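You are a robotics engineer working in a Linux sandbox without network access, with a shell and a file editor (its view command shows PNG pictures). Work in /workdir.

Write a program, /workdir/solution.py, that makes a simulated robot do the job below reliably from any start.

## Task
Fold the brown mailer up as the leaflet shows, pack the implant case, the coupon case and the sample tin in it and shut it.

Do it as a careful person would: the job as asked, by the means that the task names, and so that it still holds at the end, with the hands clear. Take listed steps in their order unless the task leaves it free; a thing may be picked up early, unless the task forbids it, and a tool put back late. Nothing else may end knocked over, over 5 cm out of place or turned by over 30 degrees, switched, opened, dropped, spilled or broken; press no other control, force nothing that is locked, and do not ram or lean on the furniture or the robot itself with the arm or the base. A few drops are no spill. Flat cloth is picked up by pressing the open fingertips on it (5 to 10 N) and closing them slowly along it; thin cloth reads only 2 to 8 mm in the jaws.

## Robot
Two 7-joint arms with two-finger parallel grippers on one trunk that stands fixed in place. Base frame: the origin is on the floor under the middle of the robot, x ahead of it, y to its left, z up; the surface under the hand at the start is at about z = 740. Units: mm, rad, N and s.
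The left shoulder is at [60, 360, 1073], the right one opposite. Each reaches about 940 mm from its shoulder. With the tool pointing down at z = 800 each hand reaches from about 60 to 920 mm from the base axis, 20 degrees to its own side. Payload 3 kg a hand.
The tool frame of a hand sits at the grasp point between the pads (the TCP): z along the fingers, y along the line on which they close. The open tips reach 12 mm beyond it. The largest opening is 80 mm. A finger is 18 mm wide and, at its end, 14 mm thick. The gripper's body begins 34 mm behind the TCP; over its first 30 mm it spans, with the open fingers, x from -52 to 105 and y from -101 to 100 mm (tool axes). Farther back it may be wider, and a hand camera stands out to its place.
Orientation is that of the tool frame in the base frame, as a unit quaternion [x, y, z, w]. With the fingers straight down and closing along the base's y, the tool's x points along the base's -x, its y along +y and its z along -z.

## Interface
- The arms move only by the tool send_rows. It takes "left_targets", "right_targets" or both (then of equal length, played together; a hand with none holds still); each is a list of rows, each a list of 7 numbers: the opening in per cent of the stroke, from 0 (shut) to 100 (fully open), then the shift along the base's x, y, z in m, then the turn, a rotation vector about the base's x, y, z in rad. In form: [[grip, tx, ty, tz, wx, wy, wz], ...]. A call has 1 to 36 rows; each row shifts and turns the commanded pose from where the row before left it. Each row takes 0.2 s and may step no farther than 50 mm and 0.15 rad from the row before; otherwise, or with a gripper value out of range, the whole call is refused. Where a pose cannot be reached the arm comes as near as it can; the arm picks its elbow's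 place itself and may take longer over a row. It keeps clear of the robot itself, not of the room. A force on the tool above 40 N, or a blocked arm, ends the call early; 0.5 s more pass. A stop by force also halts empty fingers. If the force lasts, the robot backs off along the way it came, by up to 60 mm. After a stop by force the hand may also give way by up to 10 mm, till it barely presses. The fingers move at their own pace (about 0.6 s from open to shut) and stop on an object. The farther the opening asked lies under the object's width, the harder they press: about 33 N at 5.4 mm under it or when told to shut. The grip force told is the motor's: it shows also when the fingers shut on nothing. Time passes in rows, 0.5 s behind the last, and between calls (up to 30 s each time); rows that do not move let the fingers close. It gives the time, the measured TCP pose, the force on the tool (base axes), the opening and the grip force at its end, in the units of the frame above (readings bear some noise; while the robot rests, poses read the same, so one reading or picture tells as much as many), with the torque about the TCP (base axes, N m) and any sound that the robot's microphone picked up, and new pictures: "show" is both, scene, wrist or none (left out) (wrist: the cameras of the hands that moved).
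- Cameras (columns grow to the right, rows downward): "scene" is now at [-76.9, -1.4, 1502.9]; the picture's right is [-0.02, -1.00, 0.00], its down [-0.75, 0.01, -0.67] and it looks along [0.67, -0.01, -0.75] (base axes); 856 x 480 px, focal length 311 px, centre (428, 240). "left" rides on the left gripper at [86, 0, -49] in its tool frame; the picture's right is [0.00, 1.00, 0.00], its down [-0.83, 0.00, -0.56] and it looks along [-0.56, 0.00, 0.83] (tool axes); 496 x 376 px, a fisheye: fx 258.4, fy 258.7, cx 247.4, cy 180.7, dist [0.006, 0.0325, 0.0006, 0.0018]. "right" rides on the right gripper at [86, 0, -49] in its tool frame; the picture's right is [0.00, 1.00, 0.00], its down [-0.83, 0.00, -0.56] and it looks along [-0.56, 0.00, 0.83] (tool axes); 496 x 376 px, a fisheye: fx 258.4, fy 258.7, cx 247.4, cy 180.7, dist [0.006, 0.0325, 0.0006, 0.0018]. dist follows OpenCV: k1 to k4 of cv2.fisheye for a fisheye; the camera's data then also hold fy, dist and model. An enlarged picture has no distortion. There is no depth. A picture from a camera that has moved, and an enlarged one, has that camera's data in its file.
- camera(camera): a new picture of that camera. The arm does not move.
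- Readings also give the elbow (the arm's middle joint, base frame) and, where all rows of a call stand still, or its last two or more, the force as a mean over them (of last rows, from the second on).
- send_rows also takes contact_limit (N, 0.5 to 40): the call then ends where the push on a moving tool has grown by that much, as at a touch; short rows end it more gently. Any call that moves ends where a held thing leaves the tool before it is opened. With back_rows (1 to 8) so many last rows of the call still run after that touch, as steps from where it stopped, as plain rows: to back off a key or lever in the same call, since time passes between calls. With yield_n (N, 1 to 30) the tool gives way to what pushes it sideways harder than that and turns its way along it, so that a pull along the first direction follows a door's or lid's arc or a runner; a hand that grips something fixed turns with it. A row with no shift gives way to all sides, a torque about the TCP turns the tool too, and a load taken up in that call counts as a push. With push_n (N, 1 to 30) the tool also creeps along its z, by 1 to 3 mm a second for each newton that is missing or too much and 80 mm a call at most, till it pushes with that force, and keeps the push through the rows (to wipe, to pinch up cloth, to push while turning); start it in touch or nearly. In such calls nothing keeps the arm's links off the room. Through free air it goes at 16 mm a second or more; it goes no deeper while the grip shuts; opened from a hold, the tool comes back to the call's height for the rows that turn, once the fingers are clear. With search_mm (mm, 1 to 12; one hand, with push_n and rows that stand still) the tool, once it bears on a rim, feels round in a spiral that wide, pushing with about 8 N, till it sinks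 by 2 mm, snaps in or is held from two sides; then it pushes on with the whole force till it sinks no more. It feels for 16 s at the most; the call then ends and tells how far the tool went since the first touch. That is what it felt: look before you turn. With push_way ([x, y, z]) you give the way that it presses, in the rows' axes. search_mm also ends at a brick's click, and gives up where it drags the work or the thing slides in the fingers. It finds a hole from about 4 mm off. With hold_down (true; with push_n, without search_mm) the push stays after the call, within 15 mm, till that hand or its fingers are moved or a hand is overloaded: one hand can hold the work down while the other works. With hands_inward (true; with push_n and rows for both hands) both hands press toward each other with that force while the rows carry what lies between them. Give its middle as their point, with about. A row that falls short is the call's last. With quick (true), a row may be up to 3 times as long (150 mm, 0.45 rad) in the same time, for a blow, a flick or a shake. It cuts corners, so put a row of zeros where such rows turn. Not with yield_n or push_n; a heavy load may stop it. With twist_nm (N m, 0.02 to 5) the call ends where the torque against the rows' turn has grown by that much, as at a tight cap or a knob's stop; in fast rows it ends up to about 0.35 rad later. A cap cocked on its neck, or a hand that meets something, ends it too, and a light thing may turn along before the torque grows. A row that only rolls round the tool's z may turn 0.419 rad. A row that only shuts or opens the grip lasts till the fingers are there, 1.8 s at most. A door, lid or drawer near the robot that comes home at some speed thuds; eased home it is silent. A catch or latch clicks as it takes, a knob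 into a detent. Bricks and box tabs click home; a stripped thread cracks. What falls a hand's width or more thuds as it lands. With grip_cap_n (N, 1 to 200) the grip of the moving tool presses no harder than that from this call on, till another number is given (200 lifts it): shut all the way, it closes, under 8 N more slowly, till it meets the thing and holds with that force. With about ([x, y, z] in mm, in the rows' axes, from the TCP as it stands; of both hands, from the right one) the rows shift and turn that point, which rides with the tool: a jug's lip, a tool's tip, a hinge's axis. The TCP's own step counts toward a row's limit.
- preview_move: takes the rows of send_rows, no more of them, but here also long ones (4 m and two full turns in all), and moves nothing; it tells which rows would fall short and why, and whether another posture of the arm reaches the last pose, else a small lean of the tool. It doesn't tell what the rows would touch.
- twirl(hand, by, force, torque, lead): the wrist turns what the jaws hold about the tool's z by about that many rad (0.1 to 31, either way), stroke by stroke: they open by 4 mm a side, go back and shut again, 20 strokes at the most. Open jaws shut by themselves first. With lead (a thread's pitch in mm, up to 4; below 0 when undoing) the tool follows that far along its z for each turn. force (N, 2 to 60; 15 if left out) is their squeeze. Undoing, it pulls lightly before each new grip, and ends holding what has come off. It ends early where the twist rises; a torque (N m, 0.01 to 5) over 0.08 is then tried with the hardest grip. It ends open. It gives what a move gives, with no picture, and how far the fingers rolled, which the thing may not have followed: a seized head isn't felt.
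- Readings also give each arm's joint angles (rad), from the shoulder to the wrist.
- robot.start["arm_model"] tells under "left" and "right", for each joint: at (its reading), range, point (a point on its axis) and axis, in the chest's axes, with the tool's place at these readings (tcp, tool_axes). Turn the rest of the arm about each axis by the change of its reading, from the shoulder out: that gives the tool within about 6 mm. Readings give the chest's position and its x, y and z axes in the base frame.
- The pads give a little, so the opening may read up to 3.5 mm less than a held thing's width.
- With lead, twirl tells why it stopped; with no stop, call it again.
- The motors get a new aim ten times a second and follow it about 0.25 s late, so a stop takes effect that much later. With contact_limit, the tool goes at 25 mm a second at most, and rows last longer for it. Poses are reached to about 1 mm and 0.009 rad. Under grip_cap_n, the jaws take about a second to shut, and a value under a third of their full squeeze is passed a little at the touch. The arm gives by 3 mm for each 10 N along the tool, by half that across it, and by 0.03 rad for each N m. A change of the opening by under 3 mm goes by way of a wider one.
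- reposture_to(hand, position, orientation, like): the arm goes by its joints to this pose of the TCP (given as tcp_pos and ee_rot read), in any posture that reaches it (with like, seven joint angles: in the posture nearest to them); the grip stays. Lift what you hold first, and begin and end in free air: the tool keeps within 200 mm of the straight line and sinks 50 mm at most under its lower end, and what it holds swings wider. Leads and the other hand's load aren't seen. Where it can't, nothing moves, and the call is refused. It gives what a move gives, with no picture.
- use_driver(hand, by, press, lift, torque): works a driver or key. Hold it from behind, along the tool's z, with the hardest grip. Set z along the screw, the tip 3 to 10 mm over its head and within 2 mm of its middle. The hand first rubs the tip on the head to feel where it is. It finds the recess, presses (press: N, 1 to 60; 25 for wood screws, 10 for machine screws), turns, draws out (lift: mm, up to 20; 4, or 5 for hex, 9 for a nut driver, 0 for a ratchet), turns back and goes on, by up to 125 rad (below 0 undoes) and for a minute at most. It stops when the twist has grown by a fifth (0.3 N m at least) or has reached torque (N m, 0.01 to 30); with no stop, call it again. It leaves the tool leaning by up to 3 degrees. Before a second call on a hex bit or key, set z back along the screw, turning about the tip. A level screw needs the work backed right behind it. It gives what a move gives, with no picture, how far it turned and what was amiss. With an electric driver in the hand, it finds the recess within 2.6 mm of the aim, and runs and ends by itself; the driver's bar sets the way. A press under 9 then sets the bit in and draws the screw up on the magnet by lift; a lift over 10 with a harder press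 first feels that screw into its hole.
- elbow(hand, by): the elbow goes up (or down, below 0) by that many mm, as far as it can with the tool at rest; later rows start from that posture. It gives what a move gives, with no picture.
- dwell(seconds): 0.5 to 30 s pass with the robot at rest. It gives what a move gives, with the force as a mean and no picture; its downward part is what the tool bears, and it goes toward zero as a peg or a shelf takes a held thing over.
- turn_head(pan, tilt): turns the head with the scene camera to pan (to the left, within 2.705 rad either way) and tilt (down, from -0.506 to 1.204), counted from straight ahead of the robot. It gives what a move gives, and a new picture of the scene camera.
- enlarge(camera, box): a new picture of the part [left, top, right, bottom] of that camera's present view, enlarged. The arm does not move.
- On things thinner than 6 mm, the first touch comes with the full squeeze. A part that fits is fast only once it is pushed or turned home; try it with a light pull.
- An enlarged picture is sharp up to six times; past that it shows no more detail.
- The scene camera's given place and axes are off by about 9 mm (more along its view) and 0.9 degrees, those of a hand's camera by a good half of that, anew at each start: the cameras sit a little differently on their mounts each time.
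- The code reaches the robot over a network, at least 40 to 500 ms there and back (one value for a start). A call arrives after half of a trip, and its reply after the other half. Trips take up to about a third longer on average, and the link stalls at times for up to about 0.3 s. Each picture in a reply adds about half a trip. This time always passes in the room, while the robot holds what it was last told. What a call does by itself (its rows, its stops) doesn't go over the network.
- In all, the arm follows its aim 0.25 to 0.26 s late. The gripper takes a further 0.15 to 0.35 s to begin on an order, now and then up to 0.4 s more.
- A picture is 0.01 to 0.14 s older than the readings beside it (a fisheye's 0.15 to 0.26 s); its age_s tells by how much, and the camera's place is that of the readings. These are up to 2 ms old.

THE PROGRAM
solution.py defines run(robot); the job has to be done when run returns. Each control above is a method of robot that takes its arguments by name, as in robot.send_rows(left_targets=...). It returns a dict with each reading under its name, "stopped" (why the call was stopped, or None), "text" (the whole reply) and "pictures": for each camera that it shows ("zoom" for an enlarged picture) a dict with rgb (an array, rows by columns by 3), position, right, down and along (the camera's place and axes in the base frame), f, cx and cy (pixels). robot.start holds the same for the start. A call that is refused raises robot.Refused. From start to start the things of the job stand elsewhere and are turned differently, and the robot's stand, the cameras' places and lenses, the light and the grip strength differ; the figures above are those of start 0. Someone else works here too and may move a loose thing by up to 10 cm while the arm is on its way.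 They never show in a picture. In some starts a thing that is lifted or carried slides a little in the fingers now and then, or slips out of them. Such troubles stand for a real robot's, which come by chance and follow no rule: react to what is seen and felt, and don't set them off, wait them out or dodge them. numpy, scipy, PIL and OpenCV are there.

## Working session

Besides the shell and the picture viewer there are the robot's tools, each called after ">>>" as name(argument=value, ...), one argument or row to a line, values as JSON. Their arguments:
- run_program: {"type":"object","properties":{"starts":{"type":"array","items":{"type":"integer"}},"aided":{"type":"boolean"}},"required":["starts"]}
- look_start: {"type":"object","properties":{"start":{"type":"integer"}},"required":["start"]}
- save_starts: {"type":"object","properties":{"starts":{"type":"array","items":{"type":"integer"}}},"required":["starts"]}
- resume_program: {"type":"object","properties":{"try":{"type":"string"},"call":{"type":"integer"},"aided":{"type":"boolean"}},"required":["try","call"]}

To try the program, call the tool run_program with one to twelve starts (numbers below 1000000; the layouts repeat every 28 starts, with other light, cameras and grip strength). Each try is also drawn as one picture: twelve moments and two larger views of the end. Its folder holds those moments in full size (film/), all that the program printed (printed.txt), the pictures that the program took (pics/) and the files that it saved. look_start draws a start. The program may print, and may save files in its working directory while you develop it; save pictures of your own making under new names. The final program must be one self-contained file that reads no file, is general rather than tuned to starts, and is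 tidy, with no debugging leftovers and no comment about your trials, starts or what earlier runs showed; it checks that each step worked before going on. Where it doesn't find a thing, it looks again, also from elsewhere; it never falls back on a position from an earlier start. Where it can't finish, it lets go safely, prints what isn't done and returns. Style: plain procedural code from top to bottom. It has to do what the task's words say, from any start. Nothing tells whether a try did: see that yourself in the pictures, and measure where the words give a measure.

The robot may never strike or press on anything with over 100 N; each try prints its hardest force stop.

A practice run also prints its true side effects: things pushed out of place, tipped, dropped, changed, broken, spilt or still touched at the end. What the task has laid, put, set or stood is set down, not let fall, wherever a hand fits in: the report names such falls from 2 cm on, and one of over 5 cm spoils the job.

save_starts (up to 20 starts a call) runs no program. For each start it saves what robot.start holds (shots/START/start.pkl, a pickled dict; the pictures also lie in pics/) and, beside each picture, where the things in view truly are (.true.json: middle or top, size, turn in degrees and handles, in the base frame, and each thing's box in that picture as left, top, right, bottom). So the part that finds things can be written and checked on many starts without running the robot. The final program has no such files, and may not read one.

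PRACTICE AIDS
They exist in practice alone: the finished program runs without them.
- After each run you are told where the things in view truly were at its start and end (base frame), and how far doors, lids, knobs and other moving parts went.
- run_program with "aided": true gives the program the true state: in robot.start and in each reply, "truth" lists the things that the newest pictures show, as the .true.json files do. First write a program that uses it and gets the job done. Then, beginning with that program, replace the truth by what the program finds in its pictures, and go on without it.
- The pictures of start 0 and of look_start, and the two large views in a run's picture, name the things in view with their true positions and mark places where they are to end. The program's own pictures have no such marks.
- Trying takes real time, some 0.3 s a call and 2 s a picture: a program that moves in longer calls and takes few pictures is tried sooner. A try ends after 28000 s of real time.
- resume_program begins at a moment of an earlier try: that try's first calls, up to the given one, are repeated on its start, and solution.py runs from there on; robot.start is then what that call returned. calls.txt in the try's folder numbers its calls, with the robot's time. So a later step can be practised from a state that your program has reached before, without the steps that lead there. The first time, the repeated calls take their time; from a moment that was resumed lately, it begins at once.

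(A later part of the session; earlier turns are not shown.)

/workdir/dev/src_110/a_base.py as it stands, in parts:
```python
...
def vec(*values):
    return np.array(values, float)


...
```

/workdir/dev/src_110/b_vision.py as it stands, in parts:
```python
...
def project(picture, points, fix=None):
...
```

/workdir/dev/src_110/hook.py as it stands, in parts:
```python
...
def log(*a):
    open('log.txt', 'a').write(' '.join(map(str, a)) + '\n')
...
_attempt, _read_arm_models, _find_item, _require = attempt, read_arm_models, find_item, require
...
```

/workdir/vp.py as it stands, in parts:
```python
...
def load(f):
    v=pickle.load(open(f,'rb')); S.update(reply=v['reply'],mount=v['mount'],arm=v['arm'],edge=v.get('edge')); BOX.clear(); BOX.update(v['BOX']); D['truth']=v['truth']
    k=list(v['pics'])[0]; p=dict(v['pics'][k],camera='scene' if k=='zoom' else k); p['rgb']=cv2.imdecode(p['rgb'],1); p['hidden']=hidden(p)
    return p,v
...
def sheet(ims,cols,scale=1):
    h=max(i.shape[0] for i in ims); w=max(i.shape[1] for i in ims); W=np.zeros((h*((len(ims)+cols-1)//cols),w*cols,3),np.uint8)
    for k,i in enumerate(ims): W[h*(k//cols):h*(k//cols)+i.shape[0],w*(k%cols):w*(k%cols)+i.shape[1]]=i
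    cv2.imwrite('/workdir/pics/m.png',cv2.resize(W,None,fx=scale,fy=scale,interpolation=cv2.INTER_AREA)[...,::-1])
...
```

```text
truly, parts that move: brown mailer tuck flap turns from 90 (shut) to 0 (open) degrees: -0 at the start, -0 to 114.1 on the way, 88.2 at the end; brown mailer left lid wing turns from 90 (shut) to 0 (open) degrees: 0 at the start, -1.6 to 109 on the way, 89.1 at the end; brown mailer lid turns from 90 (shut) to 0 (open) degrees: -0 at the start, -102.8 to 91.4 on the way, 91.3 at the end; brown mailer right front ear turns from 90 (shut) to 0 (open) degrees: -0 at the start, -31.3 to 172 on the way, 89.5 at the end; brown mailer front wall turns from 90 (shut) to 0 (open) degrees: 0 at the start, -5.5 to 150.2 on the way, 91.1 at the end; brown mailer left back ear turns from 90 (shut) to 0 (open) degrees: 0 at the start, -3.8 to 143 on the way, 89.4 at the end; brown mailer back wall turns from 90 (shut) to 0 (open) degrees: -0 at the start, -2.2 to 138.9 on the way, 88.4 at the end; brown mailer right lid wing turns from 90 (shut) to 0 (open) degrees: 0 at the start, 0 to 172 on the way, 103.2 at the end
The mailer is folded, packed and shut.

start 90: the program ran to its end; ended at 989 s after 485 calls; force stops 0; side effects: none; picture: runs/111_start90/film.png
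truly, at the start (base frame, mm): brown mailer middle [517.0, 119.0, 741.0], turned -36.0 degrees; implant case middle [422.0, 421.0, 749.0], turned 44.0 degrees; brown mailer inside top [520.0, 122.0, 743.0], turned -36.0 degrees; coupon case middle [374.0, -243.0, 748.0], turned -114.0 degrees; sample tin middle [455.0, -145.0, 749.0], turned 100.0 degrees; brown mailer left lid wing middle [531.0, 319.0, 741.0], turned to 0.0 degrees (shut 90.0, open 0.0); brown mailer lid middle [618.0, 256.0, 741.0], turned to -0.0 degrees (shut 90.0, open 0.0); brown mailer left back ear middle [477.0, 254.0, 741.0], turned to 0.0 degrees (shut 90.0, open 0.0); brown mailer back wall middle [568.0, 188.0, 741.0], turned to -0.0 degrees (shut 90.0, open 0.0); brown mailer tuck flap middle [666.0, 321.0, 741.0], turned to -0.0 degrees (shut 90.0, open 0.0); brown mailer right inner wall middle [680.0, -1.0, 741.0], turned to -0.0 degrees (shut 90.0, open 0.0); brown mailer right front ear middle [558.0, -16.0, 741.0], turned to -0.0 degrees (shut 90.0, open 0.0); brown mailer right wall top middle [651.0, 21.0, 741.0], turned to -0.0 degrees (shut 90.0, open 0.0); leaflet middle [845.0, 26.0, 873.0], turned -98.0 degrees; brown mailer left outer wall middle [414.0, 195.0, 741.0], turned to -0.0 degrees (shut 90.0, open 0.0); brown mailer right lid wing middle [704.0, 192.0, 741.0], turned to 0.0 degrees (shut 90.0, open 0.0)
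truly, at the end (base frame, mm): brown mailer middle [502.0, 1.0, 741.0], turned -93.0 degrees; brown mailer left wall top middle [507.0, 91.0, 810.0], turned to 94.0 degrees (shut 90.0, open 0.0); brown mailer right wall top middle [498.0, -89.0, 810.0], turned to 94.5 degrees (shut 90.0, open 0.0); brown mailer left front ear middle [479.0, 93.0, 774.0], turned to 89.5 degrees (shut 90.0, open 0.0); brown mailer left outer wall middle [507.0, 95.0, 776.0], turned to 89.6 degrees (shut 90.0, open 0.0); brown mailer right outer wall middle [498.0, -92.0, 776.0], turned to 89.6 degrees (shut 90.0, open 0.0); brown mailer right front ear middle [470.0, -87.0, 774.0], turned to 89.5 degrees (shut 90.0, open 0.0); brown mailer left lid wing middle [509.0, 83.0, 786.0], turned to 89.1 degrees (shut 90.0, open 0.0); brown mailer left inner wall middle [507.0, 87.0, 776.0], turned to 85.4 degrees (shut 90.0, open 0.0); brown mailer right inner wall middle [498.0, -85.0, 776.0], turned to 84.8 degrees (shut 90.0, open 0.0); brown mailer right lid wing middle [501.0, -75.0, 786.0], turned to 103.2 degrees (shut 90.0, open 0.0); brown mailer lid middle [504.0, 1.0, 811.0], turned to 89.8 degrees (shut 90.0, open 0.0)
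truly, parts that move: brown mailer left lid wing turns from 90 (shut) to 0 (open) degrees: 0 at the start, -1.9 to 103.7 on the way, 89.1 at the end; brown mailer lid turns from 90 (shut) to 0 (open) degrees: -0 at the start, -101.7 to 89.8 on the way, 89.8 at the end; brown mailer left back ear turns from 90 (shut) to 0 (open) degrees: 0 at the start, -2.9 to 141.3 on the way, 89.5 at the end; brown mailer back wall turns from 90 (shut) to 0 (open) degrees: -0 at the start, -2.7 to 137.8 on the way, 89.7 at the end; brown mailer tuck flap turns from 90 (shut) to 0 (open) degrees: -0 at the start, -0 to 112.6 on the way, 89.9 at the end; brown mailer right inner wall turns from 90 (shut) to 0 (open) degrees: -0 at the start, -0 to 108.9 on the way, 84.8 at the end; brown mailer right front ear turns from 90 (shut) to 0 (open) degrees: -0 at the start, -30.9 to 172 on the way, 89.5 at the end; brown mailer right wall top turns from 90 (shut) to 0 (open) degrees: -0 at the start, -0.4 to 99.2 on the way, 94.5 at the end
The mailer is folded, packed and shut.

start 91: the program ran to its end; ended at 917 s after 450 calls; force stops 0; side effects: none; picture: runs/111_start91/film.png
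truly, at the start (base frame, mm): brown mailer middle [525.0, -39.0, 741.0], turned -118.0 degrees; implant case middle [474.0, 211.0, 749.0], turned -47.0 degrees; brown mailer inside top [528.0, -41.0, 743.0], turned -118.0 degrees; coupon case middle [445.0, -315.0, 748.0], turned -5.0 degrees; sample tin middle [536.0, -346.0, 749.0], turned 5.0 degrees; brown mailer left front ear middle [504.0, 101.0, 741.0], turned to -0.0 degrees (shut 90.0, open 0.0); brown mailer front wall middle [449.0, 2.0, 741.0], turned to 0.0 degrees (shut 90.0, open 0.0); brown mailer left outer wall middle [585.0, 74.0, 741.0], turned to -0.0 degrees (shut 90.0, open 0.0); brown mailer left wall top middle [603.0, 107.0, 741.0], turned to -0.0 degrees (shut 90.0, open 0.0); brown mailer left inner wall middle [621.0, 140.0, 741.0], turned to -0.0 degrees (shut 90.0, open 0.0); brown mailer left back ear middle [653.0, 21.0, 741.0], turned to 0.0 degrees (shut 90.0, open 0.0); brown mailer right front ear middle [397.0, -98.0, 741.0], turned to -0.0 degrees (shut 90.0, open 0.0); brown mailer back wall middle [601.0, -79.0, 741.0], turned to -0.0 degrees (shut 90.0, open 0.0); brown mailer right lid wing middle [624.0, -214.0, 741.0], turned to 0.0 degrees (shut 90.0, open 0.0); brown mailer right back ear middle [546.0, -178.0, 741.0], turned to 0.0 degrees (shut 90.0, open 0.0); brown mailer right outer wall middle [464.0, -152.0, 741.0], turned to -0.0 degrees (shut 90.0, open 0.0)
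truly, at the end (base frame, mm): brown mailer middle [497.0, 3.0, 741.0], turned -90.0 degrees; brown mailer left wall top middle [497.0, 94.0, 810.0], turned to 94.0 degrees (shut 90.0, open 0.0); brown mailer right wall top middle [497.0, -87.0, 810.0], turned to 94.2 degrees (shut 90.0, open 0.0); brown mailer left front ear middle [468.0, 93.0, 774.0], turned to 89.5 degrees (shut 90.0, open 0.0); brown mailer left outer wall middle [497.0, 97.0, 776.0], turned to 89.6 degrees (shut 90.0, open 0.0); brown mailer left lid wing middle [503.0, 86.0, 786.0], turned to 89.1 degrees (shut 90.0, open 0.0); brown mailer left inner wall middle [497.0, 90.0, 776.0], turned to 85.4 degrees (shut 90.0, open 0.0); brown mailer right front ear middle [468.0, -87.0, 774.0], turned to 89.5 degrees (shut 90.0, open 0.0); brown mailer right outer wall middle [497.0, -90.0, 776.0], turned to 89.6 degrees (shut 90.0, open 0.0); brown mailer left back ear middle [528.0, 94.0, 776.0], turned to 89.4 degrees (shut 90.0, open 0.0); brown mailer right inner wall middle [497.0, -83.0, 776.0], turned to 85.2 degrees (shut 90.0, open 0.0); brown mailer right lid wing middle [503.0, -73.0, 787.0], turned to 103.2 degrees (shut 90.0, open 0.0); brown mailer right back ear middle [528.0, -87.0, 776.0], turned to 89.4 degrees (shut 90.0, open 0.0); brown mailer lid middle [503.0, 3.0, 812.0], turned to 92.1 degrees (shut 90.0, open 0.0)
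truly, parts that move: brown mailer left front ear turns from 90 (shut) to 0 (open) degrees: -0 at the start, -28.9 to 172 on the way, 89.5 at the end; brown mailer front wall turns from 90 (shut) to 0 (open) degrees: 0 at the start, -5.6 to 149.4 on the way, 90.1 at the end; brown mailer left outer wall turns from 90 (shut) to 0 (open) degrees: -0 at the start, -1.7 to 90.3 on the way, 89.6 at the end; brown mailer left wall top turns from 90 (shut) to 0 (open) degrees: -0 at the start, -0.5 to 98.8 on the way, 94 at the end; brown mailer left inner wall turns from 90 (shut) to 0 (open) degrees: -0 at the start, -0 to 107.6 on the way, 85.4 at the end; brown mailer left back ear turns from 90 (shut) to 0 (open) degrees: 0 at the start, -1.5 to 138.2 on the way, 89.4 at the end; brown mailer right front ear turns from 90 (shut) to 0 (open) degrees: -0 at the start, -28.9 to 172 on the way, 89.5 at the end; brown mailer back wall turns from 90 (shut) to 0 (open) degrees: -0 at the start, -2.3 to 136.5 on the way, 86.3 at the end
The mailer is folded, packed and shut.

start 92: the program ran to its end; ended at 885 s after 429 calls; force stops 0; side effects: none; picture: runs/111_start92/film.png
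truly, at the start (base frame, mm): brown mailer middle [459.0, -10.0, 741.0], turned -156.0 degrees; implant case middle [421.0, 263.0, 749.0], turned 39.0 degrees; brown mailer inside top [461.0, -14.0, 743.0], turned -156.0 degrees; coupon case middle [446.0, -279.0, 748.0], turned -149.0 degrees; sample tin middle [590.0, -348.0, 749.0], turned -152.0 degrees; brown mailer tuck flap middle [561.0, -240.0, 741.0], turned to -0.0 degrees (shut 90.0, open 0.0); brown mailer lid middle [529.0, -166.0, 741.0], turned to -0.0 degrees (shut 90.0, open 0.0); brown mailer right lid wing middle [430.0, -209.0, 741.0], turned to 0.0 degrees (shut 90.0, open 0.0); brown mailer left lid wing middle [626.0, -122.0, 741.0], turned to 0.0 degrees (shut 90.0, open 0.0); brown mailer back wall middle [494.0, -89.0, 741.0], turned to -0.0 degrees (shut 90.0, open 0.0); brown mailer left inner wall middle [645.0, 72.0, 741.0], turned to -0.0 degrees (shut 90.0, open 0.0); brown mailer left wall top middle [611.0, 57.0, 741.0], turned to -0.0 degrees (shut 90.0, open 0.0); brown mailer right back ear middle [391.0, -133.0, 741.0], turned to 0.0 degrees (shut 90.0, open 0.0); brown mailer left front ear middle [528.0, 113.0, 741.0], turned to -0.0 degrees (shut 90.0, open 0.0); brown mailer left outer wall middle [576.0, 42.0, 741.0], turned to -0.0 degrees (shut 90.0, open 0.0); brown mailer left back ear middle [597.0, -42.0, 741.0], turned to 0.0 degrees (shut 90.0, open 0.0)
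truly, at the end (base frame, mm): brown mailer middle [504.0, 14.0, 741.0], turned -93.0 degrees; brown mailer left wall top middle [509.0, 105.0, 810.0], turned to 93.6 degrees (shut 90.0, open 0.0); brown mailer left front ear middle [481.0, 106.0, 774.0], turned to 89.5 degrees (shut 90.0, open 0.0); brown mailer left outer wall middle [509.0, 108.0, 776.0], turned to 89.6 degrees (shut 90.0, open 0.0); brown mailer left lid wing middle [512.0, 97.0, 786.0], turned to 89.1 degrees (shut 90.0, open 0.0); brown mailer right wall top middle [499.0, -76.0, 810.0], turned to 94.6 degrees (shut 90.0, open 0.0); brown mailer left inner wall middle [509.0, 101.0, 776.0], turned to 85.8 degrees (shut 90.0, open 0.0); brown mailer right outer wall middle [499.0, -79.0, 776.0], turned to 89.6 degrees (shut 90.0, open 0.0); brown mailer right front ear middle [471.0, -74.0, 774.0], turned to 89.5 degrees (shut 90.0, open 0.0); brown mailer right inner wall middle [499.0, -72.0, 776.0], turned to 84.8 degrees (shut 90.0, open 0.0); brown mailer right lid wing middle [503.0, -62.0, 786.0], turned to 103.2 degrees (shut 90.0, open 0.0); brown mailer lid middle [507.0, 14.0, 811.0], turned to 90.5 degrees (shut 90.0, open 0.0); brown mailer tuck flap middle [456.0, 17.0, 781.0], turned to 89.2 degrees (shut 90.0, open 0.0); brown mailer front wall middle [453.0, 17.0, 776.0], turned to 91.0 degrees (shut 90.0, open 0.0)
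truly, parts that move: brown mailer tuck flap turns from 90 (shut) to 0 (open) degrees: -0 at the start, -0 to 113 on the way, 89.2 at the end; brown mailer lid turns from 90 (shut) to 0 (open) degrees: -0 at the start, -103 to 90.5 on the way, 90.5 at the end; brown mailer right lid wing turns from 90 (shut) to 0 (open) degrees: 0 at the start, -0.3 to 172 on the way, 103.2 at the end; brown mailer left lid wing turns from 90 (shut) to 0 (open) degrees: 0 at the start, -1.5 to 105.5 on the way, 89.1 at the end; brown mailer back wall turns from 90 (shut) to 0 (open) degrees: -0 at the start, -3.1 to 137 on the way, 88.9 at the end; brown mailer left inner wall turns from 90 (shut) to 0 (open) degrees: -0 at the start, -0.1 to 109.5 on the way, 85.8 at the end; brown mailer left wall top turns from 90 (shut) to 0 (open) degrees: -0 at the start, -0.5 to 99 on the way, 93.6 at the end; brown mailer right back ear turns from 90 (shut) to 0 (open) degrees: 0 at the start, -2.6 to 143.3 on the way, 89.4 at the end
The mailer is folded, packed and shut.

start 93: the program ran to its end; ended at 976 s after 444 calls; force stops 1, the hardest at 40 N; side effects: none; picture: runs/111_start93/film.png
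truly, at the start (base frame, mm): brown mailer middle [425.0, 162.0, 741.0], turned -115.0 degrees; implant case middle [338.0, 436.0, 749.0], turned 158.0 degrees; brown mailer inside top [429.0, 160.0, 743.0], turned -115.0 degrees; coupon case middle [438.0, -238.0, 748.0], turned 98.0 degrees; sample tin middle [481.0, -112.0, 749.0], turned -26.0 degrees; brown mailer left wall top middle [495.0, 312.0, 741.0], turned to -0.0 degrees (shut 90.0, open 0.0); brown mailer left inner wall middle [511.0, 346.0, 741.0], turned to -0.0 degrees (shut 90.0, open 0.0); brown mailer left outer wall middle [479.0, 278.0, 741.0], turned to -0.0 degrees (shut 90.0, open 0.0); brown mailer left back ear middle [549.0, 228.0, 741.0], turned to 0.0 degrees (shut 90.0, open 0.0); brown mailer left front ear middle [396.0, 300.0, 741.0], turned to -0.0 degrees (shut 90.0, open 0.0); brown mailer left lid wing middle [624.0, 188.0, 741.0], turned to 0.0 degrees (shut 90.0, open 0.0); brown mailer back wall middle [503.0, 126.0, 741.0], turned to -0.0 degrees (shut 90.0, open 0.0); brown mailer front wall middle [347.0, 198.0, 741.0], turned to 0.0 degrees (shut 90.0, open 0.0); brown mailer lid middle [579.0, 90.0, 741.0], turned to -0.0 degrees (shut 90.0, open 0.0); brown mailer right lid wing middle [533.0, -7.0, 741.0], turned to 0.0 degrees (shut 90.0, open 0.0); brown mailer tuck flap middle [653.0, 56.0, 741.0], turned to -0.0 degrees (shut 90.0, open 0.0)
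truly, at the end (base frame, mm): brown mailer middle [502.0, 7.0, 741.0], turned -93.0 degrees; brown mailer left wall top middle [507.0, 97.0, 810.0], turned to 93.7 degrees (shut 90.0, open 0.0); brown mailer right wall top middle [498.0, -83.0, 810.0], turned to 94.3 degrees (shut 90.0, open 0.0); brown mailer left front ear middle [479.0, 99.0, 774.0], turned to 89.5 degrees (shut 90.0, open 0.0); brown mailer left outer wall middle [507.0, 101.0, 776.0], turned to 89.6 degrees (shut 90.0, open 0.0); brown mailer left lid wing middle [510.0, 89.0, 785.0], turned to 89.1 degrees (shut 90.0, open 0.0); brown mailer left inner wall middle [506.0, 94.0, 776.0], turned to 85.7 degrees (shut 90.0, open 0.0); brown mailer right outer wall middle [498.0, -86.0, 776.0], turned to 89.6 degrees (shut 90.0, open 0.0); brown mailer right front ear middle [470.0, -81.0, 774.0], turned to 89.5 degrees (shut 90.0, open 0.0); brown mailer right inner wall middle [498.0, -79.0, 776.0], turned to 85.1 degrees (shut 90.0, open 0.0); brown mailer right lid wing middle [502.0, -69.0, 786.0], turned to 103.2 degrees (shut 90.0, open 0.0); brown mailer lid middle [505.0, 7.0, 811.0], turned to 90.8 degrees (shut 90.0, open 0.0); brown mailer tuck flap middle [455.0, 10.0, 780.0], turned to 88.8 degrees (shut 90.0, open 0.0)
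truly, parts that move: brown mailer left wall top turns from 90 (shut) to 0 (open) degrees: -0 at the start, -0.5 to 98.5 on the way, 93.7 at the end; brown mailer left inner wall turns from 90 (shut) to 0 (open) degrees: -0 at the start, -0 to 109.8 on the way, 85.7 at the end; brown mailer left outer wall turns from 90 (shut) to 0 (open) degrees: -0 at the start, -1.9 to 90.4 on the way, 89.6 at the end; brown mailer left back ear turns from 90 (shut) to 0 (open) degrees: 0 at the start, -2.9 to 142.4 on the way, 89.4 at the end; brown mailer left front ear turns from 90 (shut) to 0 (open) degrees: -0 at the start, -29.1 to 172 on the way, 89.5 at the end; brown mailer left lid wing turns from 90 (shut) to 0 (open) degrees: 0 at the start, -1.4 to 104.4 on the way, 89.1 at the end; brown mailer back wall turns from 90 (shut) to 0 (open) degrees: -0 at the start, -2.6 to 138.4 on the way, 89 at the end; brown mailer front wall turns from 90 (shut) to 0 (open) degrees: 0 at the start, -5.8 to 149.5 on the way, 91.1 at the end
The mailer is folded, packed and shut.

start 94: the program ran to its end; ended at 344 s after 131 calls; force stops 0; side effects: none; picture: runs/111_start94/film.png
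truly, at the start (base frame, mm): brown mailer middle [368.0, -82.0, 741.0], turned -82.0 degrees; implant case middle [515.0, 245.0, 749.0], turned 65.0 degrees; brown mailer inside top [372.0, -82.0, 743.0], turned -82.0 degrees; coupon case middle [310.0, -315.0, 748.0], turned 10.0 degrees; sample tin middle [475.0, -467.0, 749.0], turned -140.0 degrees; brown mailer tuck flap middle [617.0, -49.0, 741.0], turned to -0.0 degrees (shut 90.0, open 0.0); brown mailer lid middle [537.0, -60.0, 741.0], turned to -0.0 degrees (shut 90.0, open 0.0); brown mailer right inner wall middle [395.0, -283.0, 741.0], turned to -0.0 degrees (shut 90.0, open 0.0); brown mailer left lid wing middle [523.0, 47.0, 741.0], turned to 0.0 degrees (shut 90.0, open 0.0); brown mailer right wall top middle [390.0, -247.0, 741.0], turned to -0.0 degrees (shut 90.0, open 0.0); leaflet middle [791.0, -201.0, 873.0], turned -102.0 degrees; brown mailer back wall middle [454.0, -71.0, 741.0], turned to -0.0 degrees (shut 90.0, open 0.0); brown mailer right lid wing middle [551.0, -166.0, 741.0], turned to 0.0 degrees (shut 90.0, open 0.0); brown mailer left back ear middle [437.0, 41.0, 741.0], turned to 0.0 degrees (shut 90.0, open 0.0); brown mailer right outer wall middle [385.0, -209.0, 741.0], turned to -0.0 degrees (shut 90.0, open 0.0); brown mailer right front ear middle [299.0, -205.0, 741.0], turned to -0.0 degrees (shut 90.0, open 0.0)
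truly, at the end (base frame, mm): brown mailer middle [368.0, -82.0, 741.0], turned -82.0 degrees; implant case middle [515.0, 245.0, 749.0], turned 65.0 degrees; brown mailer inside top [372.0, -82.0, 743.0], turned -82.0 degrees; coupon case middle [310.0, -315.0, 748.0], turned 10.0 degrees; sample tin middle [475.0, -467.0, 749.0], turned -140.0 degrees; brown mailer right inner wall middle [395.0, -283.0, 741.0], turned to -0.0 degrees (shut 90.0, open 0.0); brown mailer right wall top middle [390.0, -247.0, 741.0], turned to -0.0 degrees (shut 90.0, open 0.0); brown mailer right outer wall middle [385.0, -209.0, 741.0], turned to -0.0 degrees (shut 90.0, open 0.0); brown mailer right back ear middle [467.0, -183.0, 741.0], turned to 0.0 degrees (shut 90.0, open 0.0); brown mailer right front ear middle [299.0, -205.0, 741.0], turned to -0.0 degrees (shut 90.0, open 0.0); brown mailer right lid wing middle [551.0, -166.0, 741.0], turned to 0.0 degrees (shut 90.0, open 0.0); brown mailer left inner wall middle [342.0, 119.0, 741.0], turned to -0.0 degrees (shut 90.0, open 0.0); brown mailer left wall top middle [347.0, 82.0, 741.0], turned to -0.0 degrees (shut 90.0, open 0.0); brown mailer back wall middle [454.0, -71.0, 741.0], turned to -0.0 degrees (shut 90.0, open 0.0); brown mailer front wall middle [284.0, -93.0, 741.0], turned to 0.0 degrees (shut 90.0, open 0.0); brown mailer lid middle [537.0, -60.0, 741.0], turned to -0.0 degrees (shut 90.0, open 0.0)
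truly, parts that move: brown mailer tuck flap turns from 90 (shut) to 0 (open) degrees: -0 at the start, -0 to -0 on the way, -0 at the end; brown mailer lid turns from 90 (shut) to 0 (open) degrees: -0 at the start, -0 to -0 on the way, -0 at the end; brown mailer right inner wall turns from 90 (shut) to 0 (open) degrees: -0 at the start, -0 to -0 on the way, -0 at the end; brown mailer left lid wing turns from 90 (shut) to 0 (open) degrees: 0 at the start, 0 to 0 on the way, 0 at the end; brown mailer right wall top turns from 90 (shut) to 0 (open) degrees: -0 at the start, -0 to -0 on the way, -0 at the end; brown mailer back wall turns from 90 (shut) to 0 (open) degrees: -0 at the start, -0 to -0 on the way, -0 at the end; brown mailer right lid wing turns from 90 (shut) to 0 (open) degrees: 0 at the start, 0 to 0 on the way, 0 at the end; brown mailer left back ear turns from 90 (shut) to 0 (open) degrees: 0 at the start, 0 to 0 on the way, 0 at the end
Trying to slide the blank to the table's edge: the hand did not get hold of the coupon case.
Trying to slide the blank to the table's edge: the hand did not get hold of the coupon case.
Trying to slide the blank to the table's edge: the hand did not get hold of the coupon case.
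Not done: I could not slide the blank to the table's edge (the hand did not get hold of the coupon case), nor do the steps after it.

start 95: the program ran to its end; ended at 885 s after 425 calls; force stops 1, the hardest at 40 N; side effects: none; picture: runs/111_start95/film.png
truly, at the start (base frame, mm): brown mailer middle [456.0, 42.0, 741.0], turned -64.0 degrees; implant case middle [470.0, 527.0, 749.0], turned -106.0 degrees; brown mailer inside top [460.0, 44.0, 743.0], turned -64.0 degrees; coupon case middle [683.0, -86.0, 748.0], turned -38.0 degrees; sample tin middle [449.0, -285.0, 749.0], turned -56.0 degrees; brown mailer left lid wing middle [561.0, 213.0, 741.0], turned to 0.0 degrees (shut 90.0, open 0.0); brown mailer left back ear middle [482.0, 180.0, 741.0], turned to 0.0 degrees (shut 90.0, open 0.0); brown mailer left inner wall middle [367.0, 224.0, 741.0], turned to -0.0 degrees (shut 90.0, open 0.0); brown mailer left wall top middle [383.0, 191.0, 741.0], turned to -0.0 degrees (shut 90.0, open 0.0); brown mailer left outer wall middle [400.0, 157.0, 741.0], turned to -0.0 degrees (shut 90.0, open 0.0); brown mailer right inner wall middle [546.0, -140.0, 741.0], turned to -0.0 degrees (shut 90.0, open 0.0); brown mailer lid middle [609.0, 117.0, 741.0], turned to -0.0 degrees (shut 90.0, open 0.0); brown mailer back wall middle [534.0, 80.0, 741.0], turned to -0.0 degrees (shut 90.0, open 0.0); brown mailer right wall top middle [530.0, -107.0, 741.0], turned to -0.0 degrees (shut 90.0, open 0.0); brown mailer tuck flap middle [682.0, 153.0, 741.0], turned to -0.0 degrees (shut 90.0, open 0.0); brown mailer left front ear middle [331.0, 106.0, 741.0], turned to -0.0 degrees (shut 90.0, open 0.0)
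truly, at the end (base frame, mm): brown mailer middle [504.0, 7.0, 741.0], turned -94.0 degrees; brown mailer left wall top middle [511.0, 97.0, 810.0], turned to 93.3 degrees (shut 90.0, open 0.0); brown mailer right wall top middle [497.0, -83.0, 810.0], turned to 94.2 degrees (shut 90.0, open 0.0); brown mailer left front ear middle [483.0, 99.0, 774.0], turned to 89.5 degrees (shut 90.0, open 0.0); brown mailer left outer wall middle [511.0, 100.0, 776.0], turned to 89.6 degrees (shut 90.0, open 0.0); brown mailer left lid wing middle [516.0, 88.0, 785.0], turned to 89.1 degrees (shut 90.0, open 0.0); brown mailer left inner wall middle [511.0, 93.0, 776.0], turned to 86.1 degrees (shut 90.0, open 0.0); brown mailer right outer wall middle [497.0, -87.0, 776.0], turned to 89.6 degrees (shut 90.0, open 0.0); brown mailer right front ear middle [469.0, -81.0, 774.0], turned to 89.5 degrees (shut 90.0, open 0.0); brown mailer right inner wall middle [497.0, -79.0, 776.0], turned to 85.2 degrees (shut 90.0, open 0.0); brown mailer right lid wing middle [504.0, -70.0, 786.0], turned to 103.2 degrees (shut 90.0, open 0.0); brown mailer lid middle [509.0, 6.0, 811.0], turned to 92.6 degrees (shut 90.0, open 0.0); brown mailer tuck flap middle [458.0, 10.0, 780.0], turned to 86.7 degrees (shut 90.0, open 0.0)
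truly, parts that move: brown mailer left lid wing turns from 90 (shut) to 0 (open) degrees: 0 at the start, -1.5 to 109.7 on the way, 89.1 at the end; brown mailer left back ear turns from 90 (shut) to 0 (open) degrees: 0 at the start, -2.5 to 141.1 on the way, 89.4 at the end; brown mailer left inner wall turns from 90 (shut) to 0 (open) degrees: -0 at the start, -0 to 110.4 on the way, 86.1 at the end; brown mailer left wall top turns from 90 (shut) to 0 (open) degrees: -0 at the start, -0.5 to 98.4 on the way, 93.3 at the end; brown mailer left outer wall turns from 90 (shut) to 0 (open) degrees: -0 at the start, -1.1 to 90.4 on the way, 89.6 at the end; brown mailer right inner wall turns from 90 (shut) to 0 (open) degrees: -0 at the start, -0 to 110.6 on the way, 85.2 at the end; brown mailer lid turns from 90 (shut) to 0 (open) degrees: -0 at the start, -101.8 to 92.7 on the way, 92.6 at the end; brown mailer back wall turns from 90 (shut) to 0 (open) degrees: -0 at the start, -2.2 to 137.6 on the way, 87.2 at the end
The mailer is folded, packed and shut.
```

```bash
cd /workdir; W=260 ./lg 111_start94 2 | head -50; ./sm 111 | grep -e '^####' -e '!!' -e '40 N' -e REFUSED | cut -c1-200 | grep -v -A0 'xxxx' | uniq -c | head -70
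```

```text
== step 2 slide the blank to the table's edge call 14 real 20
 share 0.85/439 at 368 -83 -83 err u-1 v0.3 yaw0.6 
 item implant case [516.2 244.8 65. ] [515, 245, 749] 65 0
 item coupon case [308.2 -316.2 10. ] [310, -315, 748] 10 0
 item sample tin [474.6 -469.9 39.3] [475, -467, 749] -140 0
 item implant case [516.2 244.8 65. ] [515, 245, 749] 65 0
 item coupon case [308.2 -316.2 10. ] [310, -315, 748] 10 0
 item sample tin [475.1 -469.5 39.3] [475, -467, 749] -140 0
#19 lies_under:949 |l [-471.4 123.7 247.6] F[0.8 0.4 0.2] w80.1 |r [225.7 -88.1 60.6] F[0.4 0.1 -0.5] w79.9
#20 lies_under:952 |l [-471.2 123.5 247.8] F[-0.2 -0.1 -0.2] w80.1 |r [225.9 -88.2 60.5] F[-0.7 1. 0.7] w79.9
 item coupon case [313.2 -312.7 9. ] [310, -315, 748] 10 0
#23 lies_under:949 |l [-471.3 123.6 247.6] F[-1.1 -0.1 1.2] w80.1 |r [221.7 -82.7 59.4] F[0.4 0.2 0. ] w79.9
#24 lies_under:952 |l [-471.1 123.6 247.8] F[-0.1 0.3 0.1] w80.1 |r [222.2 -82.4 59. ] F[0.2 0.4 -0.7] w79.9
 item coupon case [307.1 -314.6 11. ] [310, -315, 748] 10 0
#27 lies_under:949 |l [-470.8 123.4 247.9] F[0.3 -0.1 -0.6] w80.1 |r [222.2 -88.9 60.3] F[0.3 -0.4 1. ] w79.9
#28 lies_under:952 |l [-470.8 123.6 247.8] F[-0.4 0.2 0.1] w80.1 |r [222.3 -89. 60.1] F[0.8 0.3 -0.2] w79.9
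 item coupon case [313.8 -312.7 9. ] [310, -315, 748] 10 0
#31 lies_under:949 |l [-471.2 123.7 247.6] F[0.4 0.2 0.6] w80.1 |r [222.4 -82.8 58.8] F[-0.5 -0. 0. ] w79.9
#32 lies_under:952 |l [-470.9 123.7 247.7] F[0.9 0.1 0.1] w80.1 |r [223.2 -83.2 58.7] F[-1.2 0.1 -0.5] w79.9
 item coupon case [307.4 -314.9 11. ] [310, -315, 748] 10 0
#35 lies_under:949 |l [-471. 123.4 247.9] F[-0. -0.1 0.3] w80.1 |r [222.7 -89.6 58.5] F[0.5 0.2 -0.4] w79.9
#36 lies_under:952 |l [-470.9 123.7 247.7] F[0.7 0.7 -0.5] w80.1 |r [222.4 -89.3 58.5] F[0.6 -0.4 0.3] w79.9
 item coupon case [313.4 -312.5 9. ] [310, -315, 748] 10 0
#39 lies_under:949 |l [-471.6 123.8 247.5] F[0.2 -0.3 -0.7] w80.1 |r [219.9 -84.5 59.3] F[-0.1 0.3 -0.3] w79.9
#40 lies_under:952 |l [-470.9 123.7 247.7] F[0.2 -0.3 0.8] w80.1 |r [220.2 -84.7 59.2] F[-0.7 -0.1 -0.1] w79.9
 item coupon case [307.4 -314.9 9. ] [310, -315, 748] 10 0
#43 lies_under:949 |l [-470.9 123.5 247.7] F[-0.4 0.2 0.1] w80.1 |r [222. -91.6 60.7] F[-0.1 1.1 -0.5] w79.9
#44 lies_under:952 |l [-471.1 123.7 247.7] F[-0.8 0.5 -0.1] w80.1 |r [222. -91.2 60.8] F[-0. -0.1 -0.5] w79.9
 item coupon case [313.6 -312.9 9. ] [310, -315, 748] 10 0
#47 lies_under:949 |l [-471.3 123.8 247.7] F[0.6 -0.1 -0.2] w80.1 |r [221.9 -84.9 58.6] F[-0.9 -0.3 -0.3] w79.9
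#48 lies_under:952 |l [-471.1 123.9 247.7] F[-0.6 -0.1 0.7] w80.1 |r [222. -84.9 58.4] F[-0.7 -0.5 0. ] w79.9
 item coupon case [307.4 -314.9 10. ] [310, -315, 748] 10 0
 !! TROUBLE the hand did not get hold of the coupon case
 share 0.85/441 at 368 -83 -83 err u-1 v0.3 yaw0.6 
 share 0.85/439 at 368 -83 -83 err u-1 v0.3 yaw0.6 
 item implant case [516.2 244.8 65. ] [515, 245, 749] 65 0
 item coupon case [308.2 -316.2 10. ] [310, -315, 748] 10 0
 item sample tin [474.9 -469.7 39.3] [475, -467, 749] -140 0
 item implant case [516.2 244.8 65. ] [515, 245, 749] 65 0
 item coupon case [308.2 -316.2 10. ] [310, -315, 748] 10 0
 item sample tin [474.6 -469.9 39.3] [475, -467, 749] -140 0
#57 lies_under:949 |l [-471. 123.8 247.7] F[0.1 -0.1 0.6] w80.1 |r [224.5 -90. 58.5] F[-0.4 0.5 0.6] w79.9
#58 lies_under:952 |l [-471. 123.9 247.7] F[-0.6 -0.1 0.5] w80.1 |r [224.4 -90. 58.5] F[0.6 0.2 0.3] w79.9
 item coupon case [313.4 -313.1 9. ] [310, -315, 748] 10 0
#61 lies_under:949 |l [-470.9 123.9 247.7] F[-0.7 -0.2 0.8] w80.1 |r [222.4 -83.3 61.2] F[-0.1 -0.7 -0.5] w79.9
#62 lies_under:952 |l [-471. 123.9 247.7] F[0.7 0.9 -0.7] w80.1 |r [222.3 -83.3 61.4] F[-0.2 0.9 -0.4] w79.9
 item coupon case [307.4 -314.8 10. ] [310, -315, 748] 10 0
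#65 lies_under:949 |l [-470.9 123.8 247.7] F[-0.4 -0.8 -0.2] w80.1 |r [222. -90.3 58.5] F[-0.1 0.5 -1. ] w79.9
#66 lies_under:952 |l [-471. 123.9 247.7] F[0.2 -0.4 0. ] w80.1 |r [221.9 -90.3 58.6] F[-1.4 0.4 0.8] w79.9
 item coupon case [313.5 -312.8 9. ] [310, -315, 748] 10 0
      1 #### runs/111_start84
      1 #### runs/111_start85
      2  !! a pose was out of reach
      1 #### runs/111_start86
      2  !! a pose was out of reach
      1 #### runs/111_start87
      1 #### runs/111_start88
      5  !! a pose was out of reach
      1 #336 reposture_to REFUSED it found no way there; nothing moved
      1 #### runs/111_start89
      1 #### runs/111_start90
      2  !! a pose was out of reach
      1 #### runs/111_start91
      1 #### runs/111_start92
      1 #### runs/111_start93
      4  !! a pose was out of reach
      1 #294 roll_side_wall:1414  > ['stopped in row 8 (left hand): the force on the tool passed its limit at 40 N (the readings are from after the stop); the commanded pose is now the mea']
      1 #### runs/111_start94
      3  !! TROUBLE the hand did not get hold of the coupon case
      1  !! the hand did not get hold of the coupon case
      1 #### runs/111_start95
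      1 #276 roll_side_wall:1414  > ['stopped in row 8 (left hand): the force on the tool passed its limit at 40 N (the readings are from after the stop); the commanded pose is now the mea']
```

```bash
cd /workdir; cat > /tmp/st.py <<'EOF'
import glob,re,numpy as np,collections
R=collections.defaultdict(list)
for f in sorted(glob.glob('/workdir/runs/1[01][0189]_*/log.txt')):
    last=''
    for l in open(f):
        if l.startswith('#'): last=l
        m=re.match(r'\s+item (\w+ \w+) \[([^\]]*)\] \[([^\]]*)\] (\S+)',l)
        if m:
            e=np.array(m[2].split(),float); t=np.array(m[3].split(','),float)
            if 'lies_under' in last and 'enlarg' not in last:
                zs=[float(x.split()[2]) for x in re.findall(r'\|[lr] \[([^\]]*)\]',last)]
                kind='low' if min(zs)<42 else 'high'
            elif 'enlarg' in last: kind='scene'
            else: continue
            R[m[1],kind].append((np.linalg.norm(e[:2]-t[:2]),abs((e[2]-float(m[4])+90)%180-90),f.split('/')[-2]))
        m=re.match(r'\s+item (\w+ \w+) None \[',l)
        if m and 'lies_under' in last: R[m[1],'none'].append((0,0,f.split('/')[-2]))
for k in sorted(R):
    a=np.array([r[:2] for r in R[k]])
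    print(k,len(a),'pos',np.percentile(a[:,0],[50,90,99,100]).round(1),'yaw',np.percentile(a[:,1],[50,90,100]).round(1), max(R[k])[2])
EOF
python3 - < /tmp/st.py
```

```text
('coupon case', 'high') 113 pos [2.7 4.2 4.7 5.8] yaw [0. 1. 1.] 111_start87
('coupon case', 'low') 78 pos [2.4 4.5 5.8 6.2] yaw [0. 1. 4.] 111_start87
('coupon case', 'scene') 578 pos [1.9 3.3 4.1 4.4] yaw [1. 2. 3.] 111_start88
('implant case', 'high') 78 pos [1.8 2.5 3.2 3.4] yaw [0. 1. 1.] 109_start67
('implant case', 'low') 75 pos [1.7 2.4 3.5 3.6] yaw [0. 1. 1.] 109_start67
('implant case', 'scene') 522 pos [2.5 3.8 4.7 4.8] yaw [1. 1. 2.] 111_start95
('sample tin', 'high') 78 pos [1.7 3.3 4.1 4.1] yaw [0.5 0.8 1.3] 111_start87
('sample tin', 'low') 74 pos [2.  3.9 5.7 6.2] yaw [0.4 1.1 2. ] 110_start61
('sample tin', 'scene') 668 pos [  1.9   4.    5.3 500.3] yaw [ 0.7  2.1 82. ] 109_start30
```

```bash
cd /workdir; python3 - <<'EOF'
import re,numpy as np,glob
for f in sorted(glob.glob('/workdir/runs/1[01][0189]_*/log.txt')):
    L=open(f).read().split('\n'); step=''
    for i,l in enumerate(L):
        if l.startswith('=='): step=l
        m=re.match(r'\s+item (\w+ \w+) \[([^\]]*)\] \[([^\]]*)\] (\S+)',l)
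        if m:
            e=np.array(m[2].split(),float); t=np.array(m[3].split(','),float)
            if np.linalg.norm(e[:2]-t[:2])>7: print(f.split('/')[-2],step[:40],[x for x in L[:i] if x.startswith('#')][-1][:40],l)
        elif re.match(r'\s+item (\w+ \w+) \[[^\]]*\]$',l): print('no truth',f.split('/')[-2],step[:40],[x for x in L[:i] if x.startswith('#')][-1][:40],l)
        elif re.match(r'\s+item (\w+ \w+) None',l): print('none',f.split('/')[-2],step[:40],[x for x in L[:i] if x.startswith('#')][-1][:40],l)
EOF
```

```text
none 101_start1 == step 7 slide the mailer in from the e #155 t=302 survey:835 enlarg       item coupon case None [431.0, -375.0, 748.0] 0.0 0
none 101_start10 == step 7 slide the mailer in from the e #167 t=334 survey:835 enlarg       item coupon case None [505.0, -345.0, 748.0] 0.0 0
none 101_start11 == step 7 slide the mailer in from the e #131 t=247 survey:835 enlarg       item coupon case None [678.0, -316.0, 748.0] -180.0 0
none 101_start12 == step 7 slide the mailer in from the e #158 t=326 survey:835 enlarg       item coupon case None [471.0, -360.0, 748.0] 0.0 0
none 101_start12 == step 7 slide the mailer in from the e #158 t=326 survey:835 enlarg       item sample tin None [587.0, -315.0, 749.0] 96.0 0
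none 101_start2 == step 7 slide the mailer in from the e #137 t=279 survey:835 enlarg       item coupon case None [505.0, -458.0, 748.0] -38.0 0
none 101_start2 == step 7 slide the mailer in from the e #137 t=279 survey:835 enlarg       item sample tin None [629.0, -405.0, 749.0] 70.0 0
none 101_start3 == step 7 slide the mailer in from the e #113 t=269 survey:835 enlarg       item coupon case None [637.0, -315.0, 748.0] 0.0 0
none 101_start4 == step 7 slide the mailer in from the e #137 t=315 survey:835 enlarg       item coupon case None [511.0, -343.0, 748.0] 1.0 0
none 101_start5 == step 7 slide the mailer in from the e #147 t=283 survey:835 enlarg       item sample tin None [547.0, -345.0, 749.0] -133.0 0
none 101_start6 == step 7 slide the mailer in from the e #148 t=282 survey:835 enlarg       item sample tin None [548.0, -329.0, 749.0] 99.0 0
101_start8 == step 7 slide the mailer in from the e #129 t=251 survey:835 enlarg       item sample tin [ 394.5 -143.8   38. ] [590.0, -348.0, 749.0] -152.0 0
none 109_start28 == step 20 pack the sample tin call 353  #374 t=809 rest:473 repost |l [-398.3  -      item sample tin None [494.0, 20.0, 770.0] -89.0 0
none 109_start30 == step 7 slide the mailer in from the e #134 t=300 survey:857 enlarg       item coupon case None [505.0, -458.0, 748.0] -38.0 0
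109_start30 == step 7 slide the mailer in from the e #134 t=300 survey:857 enlarg       item sample tin [276.  -51.5  90. ] [630.0, -405.0, 749.0] 70.0 0
none 109_start34 == step 7 slide the mailer in from the e #147 t=297 survey:857 enlarg       item sample tin None [548.0, -330.0, 749.0] 100.0 0
none 109_start41 == step 7 slide the mailer in from the e #111 t=259 survey:857 enlarg       item sample tin None [633.0, -331.0, 749.0] -96.0 0
none 109_start57 == step 7 slide the mailer in from the e #152 t=281 survey:857 enlarg       item coupon case None [432.0, -375.0, 748.0] 0.0 0
none 109_start59 == step 7 slide the mailer in from the e #111 t=231 survey:857 enlarg       item coupon case None [636.0, -300.0, 748.0] 0.0 0
none 109_start60 == step 7 slide the mailer in from the e #136 t=278 survey:857 enlarg       item coupon case None [511.0, -345.0, 748.0] 1.0 0
none 109_start65 == step 7 slide the mailer in from the e #139 t=273 survey:857 enlarg       item coupon case None [431.0, -359.0, 748.0] 0.0 0
none 109_start66 == step 7 slide the mailer in from the e #129 t=269 survey:857 enlarg       item coupon case None [513.0, -345.0, 748.0] 179.0 0
none 109_start67 == step 7 slide the mailer in from the e #128 t=269 survey:857 enlarg       item coupon case None [675.0, -315.0, 748.0] -179.0 0
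none 110_start40 == step 7 slide the mailer in from the e #150 t=300 survey:858 enlarg       item coupon case None [471.0, -359.0, 748.0] 0.0 0
none 110_start40 == step 7 slide the mailer in from the e #150 t=300 survey:858 enlarg       item sample tin None [591.0, -315.0, 749.0] 96.0 0
none 110_start58 == step 7 slide the mailer in from the e #151 t=294 survey:858 enlarg       item coupon case None [505.0, -458.0, 748.0] -38.0 0
110_start58 == step 7 slide the mailer in from the e #151 t=294 survey:858 enlarg       item sample tin [ 422.5 -139.7    2.3] [630.0, -405.0, 749.0] 70.0 0
none 110_start61 == step 7 slide the mailer in from the e #147 t=297 survey:858 enlarg       item sample tin None [548.0, -330.0, 749.0] -133.0 0
110_start61 == step 20 pack the sample tin call 374  #395 t=825 rest:474 repost |l [-395.7  -      item sample tin [507.6  24.5  45. ] [501.0, 22.0, 770.0] -134.0 0
110_start62 == step 7 slide the mailer in from the e #184 t=357 survey:858 enlarg       item sample tin [ 438.2 -147.7  147.7] [513.0, -345.0, 749.0] 99.0 0
110_start64 == step 7 slide the mailer in from the e #131 t=274 survey:858 enlarg       item sample tin [ 404.2 -137.4   23.2] [590.0, -348.0, 749.0] -152.0 0
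none 110_start65 == step 7 slide the mailer in from the e #140 t=276 survey:858 enlarg       item coupon case None [491.0, -345.0, 748.0] 0.0 0
none 110_start68 == step 7 slide the mailer in from the e #150 t=328 survey:858 enlarg       item coupon case None [472.0, -359.0, 748.0] 0.0 0
110_start68 == step 7 slide the mailer in from the e #150 t=328 survey:858 enlarg       item sample tin [ 405.  -138.9   14. ] [590.0, -314.0, 749.0] 96.0 0
none 111_start85 == step 7 slide the mailer in from the e #202 t=389 survey:858 enlarg       item coupon case None [432.0, -375.0, 748.0] 0.0 0
none 111_start86 == step 7 slide the mailer in from the e #132 t=309 survey:858 enlarg       item coupon case None [505.0, -458.0, 748.0] -38.0 0
none 111_start86 == step 7 slide the mailer in from the e #132 t=309 survey:858 enlarg       item sample tin None [628.0, -405.0, 749.0] 70.0 0
none 111_start87 == step 7 slide the mailer in from the e #114 t=233 survey:858 enlarg       item coupon case None [639.0, -285.0, 748.0] 0.0 0
none 111_start88 == step 7 slide the mailer in from the e #156 t=299 survey:858 enlarg       item coupon case None [512.0, -345.0, 748.0] 0.0 0
none 111_start89 == step 7 slide the mailer in from the e #150 t=281 survey:858 enlarg       item sample tin None [549.0, -329.0, 749.0] -133.0 0
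none 111_start90 == step 7 slide the mailer in from the e #189 t=345 survey:858 enlarg       item sample tin None [509.0, -345.0, 749.0] 100.0 0
none 111_start92 == step 7 slide the mailer in from the e #132 t=255 survey:858 enlarg       item sample tin None [590.0, -348.0, 749.0] -152.0 0
none 111_start93 == step 7 slide the mailer in from the e #140 t=296 survey:858 enlarg       item coupon case None [431.0, -360.0, 748.0] 0.0 0
none 111_start95 == step 7 slide the mailer in from the e #128 t=243 survey:858 enlarg       item coupon case None [676.0, -315.0, 748.0] -179.0 0
111_start95 == step 20 pack the sample tin call 357  #378 t=766 rest:474 repost |l [-394.9  -      item sample tin [511.3  21.6 118.2] [504.0, 20.0, 770.0] -61.0 0
```

```bash
cd /workdir; cat vp.py; W=200 ./lg 110_start64 7 8 | head -30
```

```text
"""helpers to load saved views offline"""
import sys,pickle,glob,importlib.util,cv2,numpy as np
src=''.join(open(f).read() for f in sorted(glob.glob('/workdir/src/[a-e]_*.py')))+open('/workdir/src/hook.py').read()
exec(compile(src,'sol','exec'),globals())
def log(*a): print(*a)
def load(f):
    v=pickle.load(open(f,'rb')); S.update(reply=v['reply'],mount=v['mount'],arm=v['arm'],edge=v.get('edge')); BOX.clear(); BOX.update(v['BOX']); D['truth']=v['truth']
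    k=list(v['pics'])[0]; p=dict(v['pics'][k],camera='scene' if k=='zoom' else k); p['rgb']=cv2.imdecode(p['rgb'],1); p['hidden']=hidden(p)
    return p,v
def views(run): return sorted(glob.glob(f'/workdir/runs/{run}*/view_*.pkl'))
def sheet(ims,cols,scale=1):
    h=max(i.shape[0] for i in ims); w=max(i.shape[1] for i in ims); W=np.zeros((h*((len(ims)+cols-1)//cols),w*cols,3),np.uint8)
    for k,i in enumerate(ims): W[h*(k//cols):h*(k//cols)+i.shape[0],w*(k%cols):w*(k%cols)+i.shape[1]]=i
    cv2.imwrite('/workdir/pics/m.png',cv2.resize(W,None,fx=scale,fy=scale,interpolation=cv2.INTER_AREA)[...,::-1])
def overlay(p,box=None):
    im=p['rgb'].copy(); m=hidden(p); im[m]=im[m]*0.6
    for x,y in card_pixels(p,box or BOX):
        if 0<=x<im.shape[1]-1 and 0<=y<im.shape[0]-1: im[int(round(y)),int(round(x))]=(255,0,0)
    return im
== step 7 slide the mailer in from the edge call 130 real 335
 item implant case [428.9 377.7 179. ] [427, 375, 749] -1 0
 item coupon case [450.3 -391.3 1. ] [450, -390, 748] 180 0
 item sample tin [404.2 -137.4 23.2] [590, -348, 749] -152 0
 item implant case [428.9 377.7 179. ] [427, 375, 749] -1 0
 item coupon case [450.4 -391.1 1. ] [450, -390, 748] 180 0
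 item sample tin [590.8 -348.3 27.6] [590, -348, 749] -152 0
#138 lies_under:949 |l [-402.1 55.6 247.5] F[0.6 -0.8 0.4] w47.6 |r [346.6 218.1 61.6] F[-0.1 0.2 1.5] w79.6
#139 lies_under:952 |l [-402. 55.9 247.5] F[-0.1 -0.1 -0.3] w47.6 |r [346.5 218.1 61.5] F[0.1 0.2 0.6] w79.6
 item sample tin [643.3 -330.2 31. ] [641, -332, 749] -150 0
#140 lies_under:949 |l [-402.1 55.7 247.5] F[-0.5 0.2 -0.1] w47.6 |r [327.1 270.8 60.8] F[-0.3 0.8 1.3] w79.6
#141 lies_under:952 |l [-402.1 55.9 247.5] F[-0.1 0.3 0.1] w47.6 |r [327.6 270.7 60.6] F[-0.6 0.3 -0.1] w79.6
 item sample tin [641.6 -330.8 30.6] [641, -332, 749] -150 0
#142 lies_under:949 |l [-402.1 55.8 247.5] F[-0.2 -1.2 -0.1] w47.6 |r [328.1 271.2 26.1] F[0. -0.1 -1.1] w79.6
#143 lies_under:952 |l [-402.1 55.9 247.5] F[0.7 -0.1 0.6] w47.6 |r [327.8 271.3 26.3] F[0.2 -0.2 -0.4] w79.6
 item sample tin [642.5 -330.5 29.7] [641, -332, 749] -150 0
#144 pick:975 |l [-402.1 55.9 247.5] F[-0.8 -0.6 -0.4] w47.6 |r [327.2 271.6 8.9] F[0.2 0.6 -1.2] w79.6
#145 pick:976 |l [-402.1 55.9 247.5] F[-0.2 -0.5 0.8] w47.6 |r [327.5 271.1 8.5] F[0.4 -0.5 -0.2] w50.4
#146 pick:979 |l [-402. 55.9 247.5] F[0.3 0. 0. ] w47.6 |r [327.5 270.7 32.8] F[-0.5 0.5 -0.1] w50.4
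#147 carry_low:1004 |l [-402.1 55.9 247.5] F[0.3 0.4 0.6] w47.6 |r [326.7 317.7 32.7] F[-0. 0.3 -1. ] w50.4
#148 set_aside:1040 |l [-402.1 55.8 247.5] F[0.2 -0.6 -0.4] w47.6 |r [326.4 318.1 18.9] F[0.2 0.5 -0.2] w50.4
#149 set_down:1009 |l [-402.1 55.9 247.5] F[0.1 1. -0.2] w47.6 |r [326.5 318.3 8.4] F[-0.2 0.1 0. ] w50.4 > ["stopped in row 3 (right hand): the force on the tool changed by as much as was asked; the 
#150 set_down:1011 |l [-402.1 55.9 247.5] F[-0.5 0.3 -0.5] w47.6 |r [326.5 318.3 8.4] F[-0.1 0.6 0.3] w75.2
 item implant case [428.9 377.7 179. ] [427, 375, 749] -1 0
 item coupon case [450.4 -391.2 1. ] [450, -390, 748] 180 0
 item sample tin [690.2 -329.8 29.5] [688, -329, 749] -150 0
#156 pinch_front:1288 |l [-35.2 -43.6 27.1] F[0.4 -0.4 0.2] w71.9 |r [398. 57.8 248. ] F[0.4 0.2 0.5] w75.2
#157 pinch_front:1289 |l [-35.4 -51.5 28.1] F[-0.1 0.7 0.7] w2.7 |r [398. 57.8 248. ] F[-0.9 0.3 -0.4] w75.2
#158 slide_to:1298 |l [-34.6 -50.3 27.9] F[0.2 -0.8 0.2] w2.7 |r [399.9 -60.1 248. ] F[-1. -0.6 0.7] w75.2
 share 0.82/417 at 492 -1 -90 err u-0.5 v-0.7 yaw0.2 eFL=-14/0 eFR=-14/0
```

```bash
cd /workdir; cat > /tmp/v.py <<'EOF'
exec(open('/workdir/vp.py').read())
ims=[]
for f in ('runs/110_start64/view_131.pkl','runs/109_start30/view_134.pkl'):
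    p,v=load(f); im=p['rgb'].copy(); im[p['hidden']]=im[p['hidden']]*0.7
    r=_find_item(p,'sample tin'); x,y=project(p,vec(r[0],r[1],758)); cv2.circle(im,(int(x),int(y)),14,(255,0,255),1); print(r,p['hidden'][int(y),int(x)]); ims.append(im)
sheet(ims,1)
EOF
python3 - < /tmp/v.py
```

```text
[ 404.2 -137.4   23.2] False
[276.  -51.5  90. ] False
```

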